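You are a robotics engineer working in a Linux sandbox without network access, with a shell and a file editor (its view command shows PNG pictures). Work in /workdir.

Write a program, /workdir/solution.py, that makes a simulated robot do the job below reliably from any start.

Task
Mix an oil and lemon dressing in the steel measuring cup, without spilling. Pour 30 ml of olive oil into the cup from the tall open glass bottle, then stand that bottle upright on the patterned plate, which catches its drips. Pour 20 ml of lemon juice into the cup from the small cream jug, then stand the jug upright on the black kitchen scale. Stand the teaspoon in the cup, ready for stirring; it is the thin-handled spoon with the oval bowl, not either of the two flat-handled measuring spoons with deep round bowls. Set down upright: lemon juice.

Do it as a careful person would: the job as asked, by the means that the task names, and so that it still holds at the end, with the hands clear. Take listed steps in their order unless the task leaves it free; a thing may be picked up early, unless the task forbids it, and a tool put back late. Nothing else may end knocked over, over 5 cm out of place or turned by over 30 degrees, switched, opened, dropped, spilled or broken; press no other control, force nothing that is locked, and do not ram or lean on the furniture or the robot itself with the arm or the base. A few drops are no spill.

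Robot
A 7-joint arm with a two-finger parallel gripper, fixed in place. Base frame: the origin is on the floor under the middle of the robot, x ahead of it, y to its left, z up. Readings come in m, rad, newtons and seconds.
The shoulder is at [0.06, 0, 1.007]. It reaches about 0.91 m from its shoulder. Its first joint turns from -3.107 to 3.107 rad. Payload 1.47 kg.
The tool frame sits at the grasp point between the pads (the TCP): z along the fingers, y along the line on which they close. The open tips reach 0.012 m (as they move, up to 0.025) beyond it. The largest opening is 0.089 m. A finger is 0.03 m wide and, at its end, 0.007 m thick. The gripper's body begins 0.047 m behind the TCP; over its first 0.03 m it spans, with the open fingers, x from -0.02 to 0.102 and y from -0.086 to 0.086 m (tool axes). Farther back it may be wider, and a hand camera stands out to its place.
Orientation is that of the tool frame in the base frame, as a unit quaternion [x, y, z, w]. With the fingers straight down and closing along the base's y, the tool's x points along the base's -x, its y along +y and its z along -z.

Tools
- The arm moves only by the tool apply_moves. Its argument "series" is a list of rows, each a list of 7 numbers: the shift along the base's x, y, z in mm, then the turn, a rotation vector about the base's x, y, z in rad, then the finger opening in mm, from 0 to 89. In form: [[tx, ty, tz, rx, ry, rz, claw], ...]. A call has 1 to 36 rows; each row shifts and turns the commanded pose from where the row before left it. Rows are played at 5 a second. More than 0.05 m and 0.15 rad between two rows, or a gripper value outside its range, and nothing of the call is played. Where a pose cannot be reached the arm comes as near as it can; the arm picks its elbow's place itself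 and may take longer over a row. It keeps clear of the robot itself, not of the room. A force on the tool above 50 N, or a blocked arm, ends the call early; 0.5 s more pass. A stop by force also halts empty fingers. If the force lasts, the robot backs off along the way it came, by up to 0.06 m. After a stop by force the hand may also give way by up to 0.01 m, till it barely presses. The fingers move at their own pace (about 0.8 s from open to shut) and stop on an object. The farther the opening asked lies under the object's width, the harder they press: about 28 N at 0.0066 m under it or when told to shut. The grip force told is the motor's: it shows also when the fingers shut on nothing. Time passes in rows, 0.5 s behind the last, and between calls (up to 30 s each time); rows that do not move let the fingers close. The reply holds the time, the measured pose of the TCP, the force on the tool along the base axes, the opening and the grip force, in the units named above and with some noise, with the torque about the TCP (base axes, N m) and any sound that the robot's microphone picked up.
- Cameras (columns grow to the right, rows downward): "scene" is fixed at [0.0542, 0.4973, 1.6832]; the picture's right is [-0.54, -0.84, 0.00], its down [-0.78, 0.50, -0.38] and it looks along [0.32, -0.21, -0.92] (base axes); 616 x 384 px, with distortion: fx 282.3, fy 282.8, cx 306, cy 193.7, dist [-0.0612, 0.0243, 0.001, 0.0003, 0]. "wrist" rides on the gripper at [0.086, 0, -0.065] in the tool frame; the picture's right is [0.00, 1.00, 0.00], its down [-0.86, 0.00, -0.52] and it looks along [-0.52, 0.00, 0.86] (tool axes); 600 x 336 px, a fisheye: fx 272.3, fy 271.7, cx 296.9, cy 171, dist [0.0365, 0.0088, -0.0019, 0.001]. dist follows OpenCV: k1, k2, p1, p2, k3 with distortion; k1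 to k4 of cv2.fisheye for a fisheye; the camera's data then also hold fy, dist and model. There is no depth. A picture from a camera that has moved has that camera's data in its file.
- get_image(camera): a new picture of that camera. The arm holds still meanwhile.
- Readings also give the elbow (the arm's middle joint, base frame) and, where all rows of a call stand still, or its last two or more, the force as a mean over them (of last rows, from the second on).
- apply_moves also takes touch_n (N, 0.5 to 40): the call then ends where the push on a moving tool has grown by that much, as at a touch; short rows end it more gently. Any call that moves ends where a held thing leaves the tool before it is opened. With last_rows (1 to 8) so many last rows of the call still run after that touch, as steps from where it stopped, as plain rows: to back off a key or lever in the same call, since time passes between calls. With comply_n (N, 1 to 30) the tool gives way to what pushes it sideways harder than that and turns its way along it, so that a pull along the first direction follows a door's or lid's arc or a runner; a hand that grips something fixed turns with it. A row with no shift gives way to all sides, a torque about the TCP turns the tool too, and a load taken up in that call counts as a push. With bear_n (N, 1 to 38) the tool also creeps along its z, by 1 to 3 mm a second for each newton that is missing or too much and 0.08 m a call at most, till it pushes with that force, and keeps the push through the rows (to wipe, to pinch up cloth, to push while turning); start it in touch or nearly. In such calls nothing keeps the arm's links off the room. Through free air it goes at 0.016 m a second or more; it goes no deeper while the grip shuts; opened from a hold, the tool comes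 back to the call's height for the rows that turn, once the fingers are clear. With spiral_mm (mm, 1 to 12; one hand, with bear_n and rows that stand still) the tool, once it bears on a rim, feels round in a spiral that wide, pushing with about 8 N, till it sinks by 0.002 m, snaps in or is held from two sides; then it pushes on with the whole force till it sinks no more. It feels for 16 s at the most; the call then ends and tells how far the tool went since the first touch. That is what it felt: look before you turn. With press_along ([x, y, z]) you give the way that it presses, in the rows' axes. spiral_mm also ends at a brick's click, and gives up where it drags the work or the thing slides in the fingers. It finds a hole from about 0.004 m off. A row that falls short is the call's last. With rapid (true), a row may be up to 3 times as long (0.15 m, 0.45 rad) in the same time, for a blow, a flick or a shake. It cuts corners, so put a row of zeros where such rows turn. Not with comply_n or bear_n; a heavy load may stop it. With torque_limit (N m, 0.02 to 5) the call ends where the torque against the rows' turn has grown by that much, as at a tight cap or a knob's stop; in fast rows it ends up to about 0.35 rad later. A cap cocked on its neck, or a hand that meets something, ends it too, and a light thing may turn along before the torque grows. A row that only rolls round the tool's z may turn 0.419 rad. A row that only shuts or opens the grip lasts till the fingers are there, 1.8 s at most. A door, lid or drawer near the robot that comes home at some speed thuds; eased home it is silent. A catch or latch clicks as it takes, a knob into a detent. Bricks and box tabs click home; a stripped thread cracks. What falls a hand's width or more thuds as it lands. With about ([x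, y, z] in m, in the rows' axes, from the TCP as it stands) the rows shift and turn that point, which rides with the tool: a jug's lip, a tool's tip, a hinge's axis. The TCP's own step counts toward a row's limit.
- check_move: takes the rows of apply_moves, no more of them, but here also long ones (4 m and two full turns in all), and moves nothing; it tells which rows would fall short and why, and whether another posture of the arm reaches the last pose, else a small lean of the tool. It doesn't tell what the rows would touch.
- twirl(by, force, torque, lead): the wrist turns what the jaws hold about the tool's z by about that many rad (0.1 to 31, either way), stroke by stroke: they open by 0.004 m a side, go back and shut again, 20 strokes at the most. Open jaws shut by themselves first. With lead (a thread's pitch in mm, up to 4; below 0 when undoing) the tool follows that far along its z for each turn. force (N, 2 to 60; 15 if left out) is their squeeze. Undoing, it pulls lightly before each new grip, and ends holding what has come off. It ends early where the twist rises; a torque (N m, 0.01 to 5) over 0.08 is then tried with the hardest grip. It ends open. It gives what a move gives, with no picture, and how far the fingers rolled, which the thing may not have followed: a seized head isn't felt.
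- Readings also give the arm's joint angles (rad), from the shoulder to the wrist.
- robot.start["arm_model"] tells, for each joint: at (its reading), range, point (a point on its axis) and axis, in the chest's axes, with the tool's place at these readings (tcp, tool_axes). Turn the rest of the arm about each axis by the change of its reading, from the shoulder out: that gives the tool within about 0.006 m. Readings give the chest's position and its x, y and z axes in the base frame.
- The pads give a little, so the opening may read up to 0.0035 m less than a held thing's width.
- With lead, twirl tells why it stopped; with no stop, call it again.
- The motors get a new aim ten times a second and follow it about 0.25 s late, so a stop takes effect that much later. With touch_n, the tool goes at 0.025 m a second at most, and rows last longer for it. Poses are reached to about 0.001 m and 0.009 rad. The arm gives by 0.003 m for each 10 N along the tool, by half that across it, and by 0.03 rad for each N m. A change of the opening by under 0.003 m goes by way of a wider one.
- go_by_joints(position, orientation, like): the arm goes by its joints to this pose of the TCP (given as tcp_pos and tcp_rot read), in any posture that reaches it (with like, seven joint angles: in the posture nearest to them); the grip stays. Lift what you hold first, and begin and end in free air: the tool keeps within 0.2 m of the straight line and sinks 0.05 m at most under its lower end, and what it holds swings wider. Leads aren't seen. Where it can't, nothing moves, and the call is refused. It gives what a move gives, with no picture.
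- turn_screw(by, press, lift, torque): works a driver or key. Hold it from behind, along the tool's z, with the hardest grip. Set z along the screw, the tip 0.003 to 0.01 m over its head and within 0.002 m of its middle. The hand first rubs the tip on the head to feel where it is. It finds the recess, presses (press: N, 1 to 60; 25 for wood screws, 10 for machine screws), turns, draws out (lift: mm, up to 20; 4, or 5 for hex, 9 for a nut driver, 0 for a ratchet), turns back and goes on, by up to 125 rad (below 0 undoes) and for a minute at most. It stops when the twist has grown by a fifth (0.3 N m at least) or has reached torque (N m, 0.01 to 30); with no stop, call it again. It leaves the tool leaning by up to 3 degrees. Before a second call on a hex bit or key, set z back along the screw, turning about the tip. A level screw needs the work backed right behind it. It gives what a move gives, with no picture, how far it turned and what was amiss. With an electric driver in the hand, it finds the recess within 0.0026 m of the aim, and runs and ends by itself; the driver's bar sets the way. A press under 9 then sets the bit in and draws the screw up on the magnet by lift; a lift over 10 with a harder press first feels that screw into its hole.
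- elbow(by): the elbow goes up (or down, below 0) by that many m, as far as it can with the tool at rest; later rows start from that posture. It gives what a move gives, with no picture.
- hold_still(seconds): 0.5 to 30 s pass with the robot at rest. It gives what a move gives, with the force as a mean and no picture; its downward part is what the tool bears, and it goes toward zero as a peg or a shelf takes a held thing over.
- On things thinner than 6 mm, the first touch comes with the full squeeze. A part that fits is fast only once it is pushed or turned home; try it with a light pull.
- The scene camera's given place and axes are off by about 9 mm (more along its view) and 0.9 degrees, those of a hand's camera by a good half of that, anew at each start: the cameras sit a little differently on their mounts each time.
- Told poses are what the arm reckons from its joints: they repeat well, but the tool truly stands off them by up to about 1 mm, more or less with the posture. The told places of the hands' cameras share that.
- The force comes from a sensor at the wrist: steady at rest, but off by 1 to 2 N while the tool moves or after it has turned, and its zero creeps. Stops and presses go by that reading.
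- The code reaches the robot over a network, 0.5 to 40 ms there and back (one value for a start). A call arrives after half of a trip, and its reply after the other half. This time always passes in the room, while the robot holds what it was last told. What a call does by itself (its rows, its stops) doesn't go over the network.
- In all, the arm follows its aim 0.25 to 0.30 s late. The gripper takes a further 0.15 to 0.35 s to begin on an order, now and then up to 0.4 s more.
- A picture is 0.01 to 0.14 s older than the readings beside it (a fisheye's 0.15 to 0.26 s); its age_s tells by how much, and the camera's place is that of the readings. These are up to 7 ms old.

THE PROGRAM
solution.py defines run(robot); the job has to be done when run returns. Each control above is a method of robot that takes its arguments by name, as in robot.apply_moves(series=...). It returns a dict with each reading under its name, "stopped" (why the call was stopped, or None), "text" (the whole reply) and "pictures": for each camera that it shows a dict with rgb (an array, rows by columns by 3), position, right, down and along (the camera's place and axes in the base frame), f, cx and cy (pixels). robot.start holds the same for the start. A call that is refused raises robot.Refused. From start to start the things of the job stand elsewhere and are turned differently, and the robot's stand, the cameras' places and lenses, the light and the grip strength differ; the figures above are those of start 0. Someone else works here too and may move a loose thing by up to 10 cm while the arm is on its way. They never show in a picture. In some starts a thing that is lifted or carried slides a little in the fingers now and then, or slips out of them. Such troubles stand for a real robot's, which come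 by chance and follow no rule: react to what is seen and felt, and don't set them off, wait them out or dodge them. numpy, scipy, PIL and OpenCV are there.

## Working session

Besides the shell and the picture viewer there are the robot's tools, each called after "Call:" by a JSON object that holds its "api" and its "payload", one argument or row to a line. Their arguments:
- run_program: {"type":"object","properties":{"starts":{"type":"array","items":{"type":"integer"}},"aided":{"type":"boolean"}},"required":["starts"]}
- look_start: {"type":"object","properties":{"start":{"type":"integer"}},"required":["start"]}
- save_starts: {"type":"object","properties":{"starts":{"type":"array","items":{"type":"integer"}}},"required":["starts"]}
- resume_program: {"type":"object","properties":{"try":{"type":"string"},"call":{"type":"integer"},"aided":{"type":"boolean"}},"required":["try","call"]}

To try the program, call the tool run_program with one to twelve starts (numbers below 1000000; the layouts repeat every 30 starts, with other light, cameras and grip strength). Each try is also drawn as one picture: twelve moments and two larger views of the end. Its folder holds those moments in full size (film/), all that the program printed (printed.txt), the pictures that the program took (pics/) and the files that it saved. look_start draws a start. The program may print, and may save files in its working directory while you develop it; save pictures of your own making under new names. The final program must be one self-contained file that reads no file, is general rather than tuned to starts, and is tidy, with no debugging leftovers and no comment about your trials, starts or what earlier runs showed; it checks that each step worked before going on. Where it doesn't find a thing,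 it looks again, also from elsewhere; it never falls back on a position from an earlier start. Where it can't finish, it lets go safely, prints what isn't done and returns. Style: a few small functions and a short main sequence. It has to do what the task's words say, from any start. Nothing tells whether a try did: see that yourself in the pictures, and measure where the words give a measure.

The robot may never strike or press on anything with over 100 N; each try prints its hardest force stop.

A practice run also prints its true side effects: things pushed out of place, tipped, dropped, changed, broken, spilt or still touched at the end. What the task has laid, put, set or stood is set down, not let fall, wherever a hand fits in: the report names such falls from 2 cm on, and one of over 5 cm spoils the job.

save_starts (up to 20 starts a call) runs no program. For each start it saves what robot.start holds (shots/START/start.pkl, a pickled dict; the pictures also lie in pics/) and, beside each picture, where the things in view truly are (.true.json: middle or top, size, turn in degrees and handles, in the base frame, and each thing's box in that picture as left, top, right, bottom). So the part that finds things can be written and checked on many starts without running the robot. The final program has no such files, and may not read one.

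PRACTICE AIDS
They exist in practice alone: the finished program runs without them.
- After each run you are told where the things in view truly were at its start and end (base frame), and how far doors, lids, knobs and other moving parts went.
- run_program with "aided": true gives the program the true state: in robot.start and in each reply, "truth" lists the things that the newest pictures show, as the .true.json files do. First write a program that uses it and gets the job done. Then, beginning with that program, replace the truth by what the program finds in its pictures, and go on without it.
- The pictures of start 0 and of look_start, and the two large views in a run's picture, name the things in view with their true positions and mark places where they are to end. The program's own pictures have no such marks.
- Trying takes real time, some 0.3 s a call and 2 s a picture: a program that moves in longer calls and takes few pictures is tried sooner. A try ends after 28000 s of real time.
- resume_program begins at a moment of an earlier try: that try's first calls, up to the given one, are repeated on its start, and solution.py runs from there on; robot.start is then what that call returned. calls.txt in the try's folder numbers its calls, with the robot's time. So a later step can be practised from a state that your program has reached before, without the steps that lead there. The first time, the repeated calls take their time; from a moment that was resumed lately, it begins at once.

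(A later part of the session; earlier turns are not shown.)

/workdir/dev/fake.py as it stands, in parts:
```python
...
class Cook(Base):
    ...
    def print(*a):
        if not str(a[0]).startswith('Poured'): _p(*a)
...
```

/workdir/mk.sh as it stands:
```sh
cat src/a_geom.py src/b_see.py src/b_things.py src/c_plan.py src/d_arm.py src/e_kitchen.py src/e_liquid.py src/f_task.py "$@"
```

```bash
cd /workdir && cat src/f_task.py
```

```text
# ---------------------------------------------------------------- the job

STANDOFF = shift(0, 0, -0.11)
NEAR = dict(bottle=shift(0, 0, -0.055), jug=shift(0, 0, -0.055), spoon=shift(0, 0, -0.03))
OPENINGS = dict(bottle=OPEN, jug=OPEN, spoon=0.018)
STANDS = dict(scale=((0.01, 0, 0.018), (0.025, 0.01, 0)), plate=((0, 0, 0.005), (0.008, 0.008, 0)))    # place and leeway
SPOON_TIP = shift(-0.0233, 0, -0.009)


def round_the_bottle(count):
    """Ways to hold a thing, as poses of the tool in its frame, and what speaks against each."""
    return shift(0, 0, 0.12) @ pointing(np.pi / 2 * RNG.choice([-1, 1], count), uniform(0, 12, count) * DEG), np.zeros(count)


def through_the_handle(count):
    aside, pitch = uniform(-12, 8, count) * DEG, uniform(8, 26, count) * DEG
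    return shift(0, 0, 0.059) @ pointing((np.pi / 2 + aside) * RNG.choice([-1, 1], count), pitch), 2 * np.abs(aside) + 1.5 * pitch


def over_the_rim(count):
    aside = uniform(-40, 40, count) * DEG
    return shift(0, 0, 0.07) @ pointing(aside + np.pi * RNG.integers(2, size=count), np.pi / 2), 0.5 * np.abs(aside)


def across_the_spoon(count):
    (along, across), flip = RNG.normal(0, 0.2, (2, count)).clip(-0.4, 0.4), RNG.integers(2, size=count)
    tips = shift(-0.074 + 0.02 * along, 0, 0.0005 + 0.015 * (np.abs(np.sin(along)) + np.abs(np.sin(across))))
    hand = turn(X, across) @ turn(Y, -along) @ pointing(np.pi * flip, np.pi / 2) @ shift(0, 0, -0.025)
    return tips @ hand, 2.5 * np.abs(along) + 10 * np.abs(across) + 0.5 * flip


GRIPS = dict(bottle=round_the_bottle, jug=through_the_handle, spoon=across_the_spoon)


class Cook(Kitchen):
    """The add_ methods each extend routes by a stage of the job; the others do the job."""

    def approaches(self, name, grips, spin=0.0, count=4000):
        """Routes that begin before a thing, in any posture.  spin: as if it were turned by up to so much."""
        grip, cost = grips(count)
        thing = self.poses[name] @ turn(Z, uniform(-spin, spin, count))
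        aside = (SHOULDER - place_of(thing)) * (1, 1, 0) * uniform(0, 0.13 * (name == "spoon"), (count, 1))
        aside[:, 2] = uniform(0, 0.04 * (name == "jug"), count)
        return Routes.anywhere(self.arm.model, shift(aside) @ thing @ grip @ STANDOFF, thing=thing, grip=grip, first_grip=grip,
                               aside=aside, cost=cost + 3 * norm(aside, axis=1))

    def add_grasp(self, routes, name, lift=0.12):
        others = self.obstacles(name)
        routes.follow("before", [shift(routes.aside) @ routes.thing @ routes.grip @ STANDOFF], self.obstacles())
        goal, close = routes.thing @ routes.grip, dict(least=0.003, opening=OPENINGS[name], touching=self.obstacles())
        routes.follow("grasp", [goal @ NEAR[name], goal], others[name == "spoon":], **close)
        routes.follow("lift", [shift(lift / 4 * Z) @ routes.pose, shift(lift * Z + routes.aside * (1, 1, 0)) @ routes.pose], others[1:], **close)

    def add_turn(self, routes, goal):
        """Turn the jug where it stands, either way round."""
        count, begin = routes.branch(500), routes.pose @ inv(routes.grip)
        spin = wrapped(heading(goal[:3, 0]) - heading(begin[:, :3, 0]))
        spin -= 2 * np.pi * np.sign(spin) * RNG.integers(2, size=count)
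        others = self.obstacles("jug")
        routes.follow("to_rest", [begin @ turn(Z, spin * part) @ routes.grip for part in (0.33, 0.67, 1)], others[1:], BALLS["jug"], least=0.003)
        routes.follow("leave", [goal @ routes.grip, goal @ routes.grip @ STANDOFF], others)

    def add_pour(self, routes, liquid):
        count, name = routes.branch(1500), liquid.vessel
        routes.spot = shift(0, 0, 0.065 + uniform(0, 0.03, count)) @ turn(Z, uniform(-np.pi, np.pi, count))
        routes.cost = routes.cost + 20 * (routes.spot[:, 2, 3] - 0.065)
        routes.spot = shift(place_of(self.poses["cup"])) @ routes.spot
        way = dict(obstacles=self.obstacles(name), load=BALLS[name], opening=WIDTHS[name])
        routes.carry("to_cup", shift(0, 0, 0.06) @ liquid.tipped(routes.spot, 0) @ shift(-0.3 * liquid.tall, 0, 0), **way)
        angles = np.linspace(0, liquid.poised, 4)[1:]
        routes.follow("poise", [shift(0, 0, 0.02) @ liquid.tipped(routes.spot, angle) @ routes.grip for angle in angles], **way)
        angles = [liquid.onset - 8, liquid.onset, liquid.steepest, liquid.onset, liquid.onset - 8]
        routes.follow("pour", [liquid.tipped(routes.spot, angle) @ routes.grip for angle in angles], **way)
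        routes.follow("unpoise", [*routes.poise.swapaxes(0, 1)[::-1], routes.to_cup[:, -1]], **way)

    def add_set_down(self, routes, name, stand):
        """stand: the plate, the scale, or the thing itself for the place where it stood."""
        count = routes.branch(1500)
        place, leeway = STANDS.get(stand, ((0, 0, 0), (0, 0, 0)))
        aside = uniform(-1, 1, (count, 3)) * leeway
        place = place_of(self.poses[stand] @ shift(place + aside))
        spin = heading(place - SHOULDER) - heading(routes.grip[:, :3, 2]) + RNG.normal(0, 1, count) * RNG.choice([0.15, 1.2], count)
        routes.rest, routes.cost = shift(place) @ turn(Z, spin), routes.cost + 15 * norm(aside, axis=1)
        others = self.obstacles(name)
        routes.carry("to_rest", shift(0, 0, 0.045) @ routes.rest, others, BALLS[name], opening=WIDTHS[name])
        down = routes.rest @ routes.grip
        routes.follow("leave", [down, down @ STANDOFF], others[name == "spoon":], least=0.003, opening=OPENINGS[name])

    def add_spoon_in_cup(self, routes):
        count, way = routes.branch(1500), dict(load=BALLS["spoon"], opening=WIDTHS["spoon"])
        floor = shift(place_of(self.poses["cup"])) @ turn(Z, uniform(-np.pi, np.pi, count)) @ shift(0.012, 0, 0.006)
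        routes.rest = floor @ turn(Y, 54 * DEG) @ SPOON_TIP
        routes.carry("to_cup", floor @ shift(-0.002, 0, 0.16), self.obstacles(), **way)
        routes.follow("upend", [shift(0, 0, 0.1) @ routes.rest @ routes.grip], self.obstacles(), **way)
        routes.follow("leave", [routes.rest @ routes.grip, routes.rest @ routes.grip @ STANDOFF], self.obstacles(), least=0.002, opening=0.03)

    @staticmethod
    def plan(begin, *stages):
        """The best route through the stages, out of those that begin() makes."""
        for _ in range(3):
            try:
                routes = begin()
                for stage in stages:
                    stage(routes)
                return routes.best()
            except NoWay:
                pass
        raise NoWay

    def line_up(self, name, aside, stages):
        """Bring the open fingers close to a thing, looking on the way whether it is still there."""
        def from_here():
            routes = self.routes()
            routes.thing, routes.aside = self.poses[name][None], aside
            return routes

        arm = self.arm
        for _ in range(5):
            self.locate(name)
            route = self.plan(from_here, *stages)
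            astray = norm(gap(arm.pose, route.before[0, 0])[0])
            arm.go(route.before[0])
            if astray < 0.015:
                arm.opening = OPENINGS[name]
                arm.go(route.grasp[0, :1], 0.06)
                if self.locate(name) < 0.01:
                    return route
                arm.go(route.before[0])
        raise Trouble(f"the {name} does not stay in its place")

    def take(self, name, *later, grips=None, lift=0.12, worst=-np.inf):
        """Pick a thing up in a way that allows the later stages."""
        arm, stages = self.arm, [lambda routes: self.add_grasp(routes, name, lift), *later]
        route = self.plan(lambda: self.approaches(name, grips or GRIPS[name], np.pi * (name == "bottle")), *stages)
        route.keep(route.score() > worst)
        arm.swing(route.first[0], self.obstacles())
        self.poses[name], self.grip = route.thing[0], route.first_grip[0]
        route = self.line_up(name, route.aside, stages)
        goal = self.poses[name] @ self.grip
        if name == "spoon":     # the fingertips have to be right on the counter
            arm.go([goal @ shift(0, 0, -0.008)], 0.04)
            arm.glide([goal @ shift(0, 0, 0.004)], 0.006, touch_n=2.5)
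            arm.play([shift(0, 0, 0.0005) @ arm.pose])
        else:
            arm.go([goal], 0.025, touch_n=8)
        arm.open_to(0)
        if not 0.4 * WIDTHS[name] < arm.width() < WIDTHS[name] + 0.007:
            raise Trouble(f"the fingers did not close on the {name}")
        self.note_hold(name)
        arm.go(route.lift[0], 0.08)
        self.look()

    def find_again(self, name, radius, *later):
        """Look at a thing past the held one, from a safe height and if need be from several places."""
        def views():
            return self.viewpoints(name, radius, (28, 80), (0.22, 0.55), 20, 0.085)

        arm = self.arm
        for _ in range(3):
            try:
                way, back = self.plan(views, *later).look[0], []
            except NoWay:
                way = self.plan(views).look[0]
                back = [way[0], arm.pose]
            arm.go(way)
            found = self.find(name, [self.look()])
            if back:
                arm.go(back)
            if found:
                return
        raise Trouble(f"the {name} is not to be seen where it was")

    def turn_jug(self, *later):
        """Turn the jug so that the hand can get at it from the side."""
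        goal = self.plan(lambda: self.approaches("jug", through_the_handle, np.pi), lambda routes: self.add_grasp(routes, "jug"), *later).thing[0]
        self.take("jug", lambda routes: self.add_turn(routes, goal), grips=over_the_rim, lift=0.012)
        goal = shift(place_of(self.poses["jug"]) - place_of(goal)) @ goal
        self.arm.go(self.plan(self.routes, lambda routes: self.add_turn(routes, goal)).to_rest[0])
        self.look()
        self.let_down(goal, 0.012)

    def pick_up(self, name, *later):
        """Make sure of a thing and take it.  The jug is turned first if it stands awkwardly."""
        self.confirm(name)
        try:
            self.take(name, *later, worst=-2.2 if name == "jug" else -np.inf)
        except NoWay:
            if name != "jug" or self.held:
                raise
            self.turn_jug(*later)
            self.take(name, *later)

    def pour(self, liquid, stand):
        arm, name = self.arm, liquid.vessel
        stages = lambda routes: self.add_pour(routes, liquid), lambda routes: self.add_set_down(routes, name, stand)
        self.pick_up(name, *stages)
        for _ in range(4):
            self.find_again("cup", 60, *stages)
            if not self.firm:
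                raise Trouble(f"the {name} has slid too far in the fingers")
            route = self.plan(self.routes, *stages)
            arm.go([*route.to_cup[0], *route.poise[0]])
            try:
                self.dose(liquid, route.spot[0])
            finally:
                arm.go(route.unpoise[0])
            if liquid.missing() < 1:
                return
        raise Trouble("the cup does not stay in its place")

    def dose(self, liquid, spot):
        """Pour a little at a time and read the level in between, till the amount is in or the cup has moved."""
        arm, poised, cup, pour = self.arm, self.arm.pose, self.poses["cup"], None
        via, view = self.plan(lambda: self.viewpoints("cup", 44, (47, 58), (0.11, 0.25), liquid.poised + 4, 0.014)).look[0]
        while True:
            arm.go([via, view])
            picture = self.look()
            seen, match = CLOSE_UPS["cup"].settle([picture], cup, [0.003, 0.003, 0, 0, 0, 0.03], rounds=16)
            arm.go([via, poised])
            if match < 0.4 or norm(gap(cup, seen)[0]) > (0.002 if pour else 0.01):
                if pour:
                    liquid.account(pour, 1)
                return
            if pour:
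                liquid.account(pour, self.slides, *read_level(picture, place_of(cup)))
            else:
                cup = self.poses["cup"] = seen
                liquid.tare(*read_level(picture, place_of(cup)))
            if liquid.missing() < 1:
                return
            if liquid.pours > 20:
                raise Trouble(f"too little comes out of the {self.held}")
            pour = self.tip(liquid, shift((place_of(cup) - place_of(spot)) * (1, 1, 0)) @ spot)
            arm.go([poised])

    def tip(self, liquid, spot):
        """One small pour.  Tells how far the vessel truly leaned, and for how long."""
        arm = self.arm
        arm.go([liquid.tipped(spot, liquid.next_tilt() - 9) @ self.grip])
        self.look()
        if not self.firm:
            raise Trouble(f"the {self.held} has slid too far in the fingers")
        liquid.unsettle(np.sqrt(self.slides))
        degrees, self.slides = liquid.next_tilt(), 0
        way = [liquid.tipped(spot, degrees - less) @ self.grip for less in (8, 4, 0)]
        arm.go(way[:-1])
        arm.go(way[-1:], 0.02)
        degrees = np.arccos((arm.measured() @ inv(self.grip))[2, 2]) / DEG
        seconds = liquid.next_stay(degrees)
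        time.sleep(seconds)
        arm.go(way[-2::-1])
        return degrees, seconds

    def set_down(self, name, stand):
        """Stand a vessel on the plate or the scale, and see from above that it is well on it."""
        def stage(routes):
            self.add_set_down(routes, name, stand)

        if not self.held:
            self.pick_up(name, stage)
        self.find_again(stand, 85, stage)
        self.put(stand)
        self.confirm(stand)
        if norm(gap(self.poses[stand] @ shift(STANDS[stand][0]), self.poses[name])[0]) > 0.04:
            raise Trouble(f"the {name} is not in the middle of the {stand}")

    def put(self, stand):
        """Put the held thing on a stand, or back where it stood if that is its own name."""
        route = self.plan(self.routes, lambda routes: self.add_set_down(routes, self.held, stand))
        self.arm.go(route.to_rest[0])
        self.look()
        self.let_down(route.rest[0], 0.04)

    def let_down(self, rest, height):
        """Lower the held thing from a height until it stands, let go of it and see that it stays."""
        arm, name, above = self.arm, self.held, shift(0, 0, height) @ rest @ self.grip
        arm.go([above], 0.05)
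        touched = arm.glide([shift(0, 0, -height - 0.012) @ above], 0.012, touch_n=3)
        self.look()
        step, rotvec = gap(rest, arm.measured() @ inv(self.grip))
        if not touched or step[2] > 0.009 or norm(rotvec[:2]) > 10 * DEG:
            arm.go([above], 0.05)
            raise Trouble(f"the {name} does not stand")
        self.poses[name], self.held = rest, None
        arm.open_to(OPENINGS[name])
        down = shift(0, 0, 0.001) @ arm.pose
        arm.go([down @ NEAR[name]], 0.04)
        arm.go([down @ STANDOFF])
        if self.locate(name) > 0.03:
            raise Trouble(f"the {name} did not stay where it was put")

    def stand_spoon(self):
        arm = self.arm
        self.pick_up("spoon", self.add_spoon_in_cup)
        self.find_again("cup", 60, self.add_spoon_in_cup)
        route = self.plan(self.routes, self.add_spoon_in_cup)
        arm.go([*route.to_cup[0], *route.upend[0]], 0.18)
        arm.go([shift(0, 0, 0.03) @ route.leave[0, 0]], 0.06)
        arm.glide([route.leave[0, 0]], 0.02, touch_n=3)
        self.look()
        self.held = None
        arm.open_to(0.03)
        arm.go([arm.pose @ STANDOFF], 0.08)
        arm.open_to(OPEN)
        if not any(self.spoon_in_cup() for _ in range(3)):
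            raise Trouble("the spoon is not to be seen in the cup")

    def spoon_in_cup(self, count=20000):
        """Look whether a handle leans on the rim."""
        picture = self.look_over("cup")
        tips = turn(Z, uniform(-np.pi, np.pi, count)) @ shift(uniform((0, -0.012, 0.002), (0.028, 0.012, 0.012), (count, 3)))
        if not self.find("cup", [picture]):
            return False
        poses = shift(place_of(self.poses["cup"])) @ tips @ turn(Y, uniform(38, 58, count) * DEG) @ SPOON_TIP
        return CLOSE_UPS["spoon"].pick([picture], poses, 0.001, [0.001, 0.001, 0.001, 0, 0.01, 0.01])[1] > 0.4

    def let_go(self):
        """Put back what the hand holds, and draw back from it."""
        arm = self.arm
        if self.held and arm.width() > 0.4 * WIDTHS[self.held]:
            self.put(self.held)
        self.held = None
        if arm.model.clearance(arm.joints()[None], self.obstacles())[0] < 0.01:
            arm.open_to(max(arm.opening, min(OPEN, arm.width() * 1.5 + 0.01)))
            arm.glide([arm.pose @ STANDOFF], 0.05)
        arm.open_to(OPEN)

    def attempt(self, step, *arguments):
        """Do a step.  Whenever it goes wrong, let go, look over everything anew and begin it again."""
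        for tries in range(6):
            try:
                if tries or not self.poses:
                    self.let_go()
                    self.survey()
                step(*arguments)
                return True
            except Trouble as trouble:
                print(f"Trouble: {trouble}.")
        return False

    def finish(self):
        """Leave the hand empty and clear, if need be by lowering what it holds where it is."""
        for _ in range(2):
            try:
                return self.let_go()
            except Trouble:
                if self.held:
                    self.arm.glide([shift(0, 0, COUNTER - self.arm.pose[2, 3]) @ self.arm.pose], 0.025, touch_n=4)
                    self.arm.open_to(OPENINGS[self.held])
                    self.arm.glide([self.arm.pose @ STANDOFF], 0.05)
                    self.held = None


def run(robot):
    cook = Cook(robot)
    oil = Liquid("bottle", amount=30, before=0, lip=(0.015, 0, 0.268), tall=0.27, poised=62, onset=83.5, doubt=0.5, steepest=89,
                 drain=31, slowness=8.4, most=13, faint=4, jump=0.0005)
    juice = Liquid("jug", amount=20, before=30, lip=(0.033, 0, 0.1), tall=0.085, poised=45, onset=65.7, doubt=1.0, steepest=80,
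                   drain=2.4, slowness=0.9, most=10, faint=1, jump=-0.002)
    steps = [("pour the oil", cook.pour, oil, "plate"),
             ("stand the bottle on the plate", cook.set_down, "bottle", "plate"),
             ("pour the lemon juice", cook.pour, juice, "scale"),
             ("stand the jug on the scale", cook.set_down, "jug", "scale"),
             ("stand the teaspoon in the cup", cook.stand_spoon)]
    while steps and cook.attempt(*steps[0][1:]):
        steps.pop(0)
    cook.finish()
    print(f"Poured about {oil.poured.mean():.0f} ml of oil and {juice.poured.mean():.0f} ml of lemon juice.")
    if steps:
        print("Not done: " + "; ".join(step[0] for step in steps) + ".")
```

```bash
cd /workdir && cat dev/log.py dev/weigh.py
```

```text
import pickle, traceback
np.set_printoptions(precision=4, suppress=True, linewidth=170)
def truth_poses(truth):
    T={x['name']:x for x in truth}; out={}
    for key,n,off,add in (('bottle','olive oil bottle',0,0),('cup','steel measuring cup',0.015,0),('jug','lemon juice jug',-0.019,np.pi),('plate','salad plate',0,0),('scale','kitchen scale pan',0,np.pi/2),('spoon','teaspoon',0.0477,0),('salt','salt dish',0,0)):
        if n in T:
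            t=T[n]; c=t.get('centre',t.get('top')); z=t['foot_top_z'][0] if 'foot_top_z' in t and key!='scale' else COUNTER
            out[key]=shift(c[0],c[1],z)@turn(Z,t['yaw']*DEG)@shift(off,0,0)@turn(Z,add)@shift(-0.0177*(key=='scale'),0,0)
    if 'kitchen scale' in T and 'scale' not in out:
        t=T['kitchen scale']; out['scale']=shift(*t['centre'][:2],COUNTER)@turn(Z,t['yaw']*DEG+np.pi/2)
    return out
LOG=[]; NOTES=[]; TRUE={}; C=[]
def where(k=2): return '/'.join(f.name for f in traceback.extract_stack()[:-k] if f.filename==traceback.extract_stack()[-1].filename and f.name not in('run','run0','<lambda>','<module>','attempt','look','<genexpr>','wrapper'))
def note(*a): NOTES.append('%3d %5.0f '%(len(LOG)-1,C[0].arm.reading['clock'])+' '.join(('%.2f'%x if isinstance(x,float) else str(x)) for x in a))
def wrap(cls,name,after):
    f=getattr(cls,name)
    def wrapper(s,*a,**k):
        r=f(s,*a,**k)
        try: after(s,r,*a,**k)
        except Exception: NOTES.append(traceback.format_exc()[-200:])
        return r
    setattr(cls,name,wrapper)
def on_shoot(a,p):
    c=C[0]; r=a.reading; new=truth_poses(r.get('truth') or [])
    for n,P in new.items():
        if n in TRUE and n!=c.held and TRUE[n] is not None and norm(place_of(P)-place_of(TRUE[n]))>0.004: note('TRUTH moved',n,(1000*(place_of(P)-place_of(TRUE[n]))).round())
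    TRUE.update(new)
    if c.held: TRUE[c.held]=None
    LOG.append(dict({k:v for k,v in p.items() if k!='rgb'},cam='wrist',tag=where(3),truth=r.get('truth'),true={k:v for k,v in TRUE.items() if v is not None},poses=dict(c.poses),held=c.held,grip=c.grip,first_grip=c.first_grip,hand=c.hand(),pose=a.pose,mount=c.mount,read={k:v for k,v in r.items() if k not in('pictures','truth','arm_model')}))
wrap(Arm,'shoot',on_shoot)
M=[0,0]
wrap(Shape,'search',lambda s,r,*a:M.__setitem__(0,r[1]))
def on_pick(s,r,*a):
    M[1]=r[1]
    if s is CLOSE_UPS['spoon']: note('spoon in cup',float(r[1]))
wrap(Shape,'pick',on_pick)
def on_find(c,r,name,*a):
    e=''
    if TRUE.get(name) is not None and name in c.poses: st,rv=gap(TRUE[name],c.poses[name]); e='err %.0fmm'%(1000*norm(st[:2]))+(' %.0fd'%(rv[2]/DEG) if name in('jug','cup','spoon') else '')
    note('find',where(3)[-26:],name,float(M[0]),'' if r else 'NOT FOUND',e)
wrap(Kitchen,'find',on_find)
G=[None]
def on_hold(c,r,p):
    if c.grip is not G[0] and c.grip is not c.first_grip or not c.firm or M[1]<.42: note('hold',c.held,float(M[1]),'firm' if c.firm else 'LOOSE','dz %.0f'%(1000*(c.grip[2,3]-c.first_grip[2,3])),(gap(c.first_grip,c.grip)[1]/DEG).round(1),'w %.1f'%(1000*c.arm.width()))
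    G[0]=c.grip
wrap(Kitchen,'check_hold',on_hold)
wrap(Liquid,'tare',lambda l,r,h,y:(note('tare',l.vessel,float(h*1000),'y',float(y)),LOG[-1].update(tare=(h,y),cup=C[0].poses['cup'])))
def on_account(l,r,pour,slid,h=0,y=0):
    note('pour %.2f %.2fs'%pour,'slid'*bool(slid),'h',float(h*1000),'y',float(y),'-> %.1f+-%.1f onset %.2f+-%.2f tau %.1f'%(l.poured.mean(),l.poured.std(),l.onsets.mean(),l.onsets.std(),l.times.mean())); LOG[-1].update(pour=pour,level=(h,y),est=l.poured.mean(),cup=C[0].poses['cup'])
wrap(Liquid,'account',on_account)
wrap(Arm,'play',lambda a,r,*x,**k:r and note('stop',where(3)[-30:],r[:40],np.round(a.reading['ft_force'],1)))
wrap(Cook,'__init__',lambda c,r,robot:(C.append(c),TRUE.update(truth_poses(robot.start.get('truth') or []))))
T0=Trouble.__init__
def tinit(s,*a):
    T0(s,*a); w=where(2)
    if not w.endswith('keep'): note('TROUBLE',w[-50:],*a)
Trouble.__init__=tinit
def display(c):
    place=c.poses['scale']@shift(-0.085,0,0); c.poses['display']=place; FOOTPRINTS['display']=[]; model=c.arm.model; n=3000; here=np.tile(c.arm.joints(),(n,1))
    try:
        poses=place@pointing(uniform(-.9,.9,n),uniform(50,85,n)*DEG)@turn(Z,uniform(0,np.pi,n))@shift(0,0,-uniform(.2,.32,n))@inv(CAMERA); q,err=model.reach(here,poses,20,1e-3)
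        r=Routes(model,q,cost=norm(q-here,axis=1)); r.keep((err<1e-3)&(model.freedom(q)>.15)&(model.clearance(q,c.obstacles())>.04)); c.arm.swing(r.best().q[0],c.obstacles()); c.look()
    except Trouble: note('no display view')
    del c.poses['display']
run0=run
def run(robot):
    try: run0(robot)
    except Exception: print(traceback.format_exc()[-600:])
    finally: pickle.dump(LOG,open('log.pkl','wb')); open('notes.txt','w').write('\n'.join(NOTES)+'\n')
sd0=Cook.set_down
def set_down(c,name,stand):
    if name=='bottle' and c.held: sd0(c,name,'scale'); display(c)
    sd0(c,name,stand)
    if name=='jug': display(c)
Cook.set_down=set_down
p0=Cook.pour
def pour(c,liquid,stand):
    if liquid.vessel=='bottle' and not hasattr(c,'weighed') and abs(heading(c.poses['scale'][:3,0]))<.2: c.weighed=1; sd0(c,'bottle','scale'); display(c)
    p0(c,liquid,'scale')
Cook.pour=pour
```

```bash
cd /workdir && sh mk.sh dev/log.py dev/weigh.py > solution.py && python3 -c "
import solution; print('ok', solution.run)" && cat dev/fake.py | head -80
```

```text
ok <function run at 0x7f635717a7a0>

# kinematic stand-in for the robot with stubbed perception: python3 /tmp/f.py START...
import json,sys,pickle,traceback
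np.set_printoptions(precision=3, suppress=True, linewidth=170)
class Fake:
    class Refused(Exception): pass
    def __init__(s,S):
        s.start=pickle.load(open(f'shots/{S}/start.pkl','rb')); s.m=ArmModel(s.start); s.q=np.array([s.start['joint angles']]); s.pose=s.m.forward(s.q)[0][0]; s.t=0; s.w=0.089; s.calls=0; s.pics=0
        s.true={**pickle.load(open('dev/found_0.pkl','rb')),**pickle.load(open('dev/found_1.pkl','rb'))}[int(S)%30]; s.V=dict(bottle=0,jug=0)
    def read(s,stopped=None):
        s.calls+=1; P=s.m.forward(s.q)[0][0]
        return {'tcp_pos':place_of(P),'tcp_rot':Rotation.from_matrix(P[:3,:3]).as_quat(),'joint angles':s.q[0],'gripper_width':s.w,'gripper_force':28,'stopped':stopped,'clock':round(s.t,1),'text':'','ft_force':[0,0,0]}
    def apply_moves(s,series,touch_n=None):
        assert 1<=len(series)<=36; c=s.cook; stop=None
        for r in series:
            r=np.array(r); assert norm(r[:3])<=50 and norm(r[3:6])<=0.15,r
            s.pose=moved(s.pose,r[:3]/1000,r[3:6]); s.q,e=s.m.reach(s.q,s.pose[None],3); s.t+=0.2
            if touch_n==3 and c.held and traceback.extract_stack()[-4].name=='let_down' and (s.pose@inv(c.grip))[2,3]<s.restz: stop='touch'; break
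        s.w=r[6]/1000
        if s.w==0: s.w=WIDTHS[c.held or min(WIDTHS,key=lambda n:norm((place_of(c.poses[n])-place_of(s.pose@inv(c.grip)))))]
        s.t+=0.5
        return s.read(stop)
    def go_by_joints(s,position,orientation,like):
        s.t+=0.5+np.abs(s.q-like).max()/0.7; s.q=np.array([like]); s.pose=s.m.forward(s.q)[0][0]; return s.read()
    def sleep(s,t):
        s.t+=t; c=s.cook; n=c.held
        if traceback.extract_stack()[-2].name!='tip': return
        tilt=np.arccos((s.pose@inv(c.grip))[2,2])/DEG; on,tau,dr=dict(bottle=(83.8,9,31),jug=(66.5,1,2.4))[n]
        s.V[n]+=max(0,(tilt-on)*dr-s.V[n])*(1-np.exp(-(t+.8)/tau))
    def get_image(s,camera): s.pics+=1; return {'pictures':{camera:None}}
Base=Cook
class Cook(Base):
    def __init__(s,r): super().__init__(r); r.cook=s; s.r=r; s.mount=np.eye(4); global R; R=r
    def look(s): s.arm.shoot()
    def note_hold(s,name): s.held,s.firm,s.slides=name,True,1
    def identify(s,v,f):
        if not s.poses: s.poses=dict(s.r.true)
        else: print('   RESURVEY')
    def find(s,name,pictures,o=None): s.poses[name]=shift(*RNG.normal(0,.0015,2),0)@s.poses[name]; return True
    def let_down(s,rest,h): s.r.restz=rest[2,3]; super().let_down(rest,h)
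    def turn_jug(s,*a): print('   TURN'); super().turn_jug(*a)
def read_level(p,c):
    o,j=R.V['bottle'],R.V['jug']; return depth(o+j)+.0005*(o>2)-.002*(j>.3)+RNG.normal(0,.00025),.1*(o>2)+.15*(j>.3)
CLOSE_UPS['cup'].settle=lambda p,c,*a,**k:(c,.7); CLOSE_UPS['spoon'].pick=lambda *a:(None,.7)
if __name__=='__main__':
    pl=Base.plan; LEGS=[]; fo=Routes.follow
    def follow(s,name,*a,**k): LEGS.append((name,len(s))); fo(s,name,*a,**k)
    Routes.follow=follow
    def plan(*a,**k):
        t=time.time(); who='/'.join(f.name for f in traceback.extract_stack()[-3:-1])
        try: r=pl(*a,**k)
        except Trouble: print('   PLAN FAIL',who,LEGS[-4:]); raise
        finally: T[who]=T.get(who,0)+time.time()-t
        if hasattr(r,'first_grip') and r.score()[0]<-1.5: print('   ',who,'free %.2f cost %.2f'%(r.freedom[0],r.cost[0]))
        if 'dose' in who: ray=place_of(R.cook.poses['cup'])+.01*Z-place_of(r.goal[0]@CAMERA); VW.append('%.0f/%.0f'%(norm(ray)*1000,np.arcsin(-ray[2]/norm(ray))/DEG))
        return r
    Cook.plan=staticmethod(plan); _p=print
    def print(*a):
        if not str(a[0]).startswith('Poured'): _p(*a)
    for S in sys.argv[1:]:
        f=Fake(S); time.sleep=f.sleep; t=time.time(); T={}; VW=[]; run(f); print('END',S,'robot %.0f s, %d calls, %d pics, cpu %.0f'%(f.t,f.calls,f.pics,time.time()-t),'%.1f %.1f'%tuple(f.V.values()),*VW); sys.stdout.flush()
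    print({k:round(v,1) for k,v in T.items()})
```

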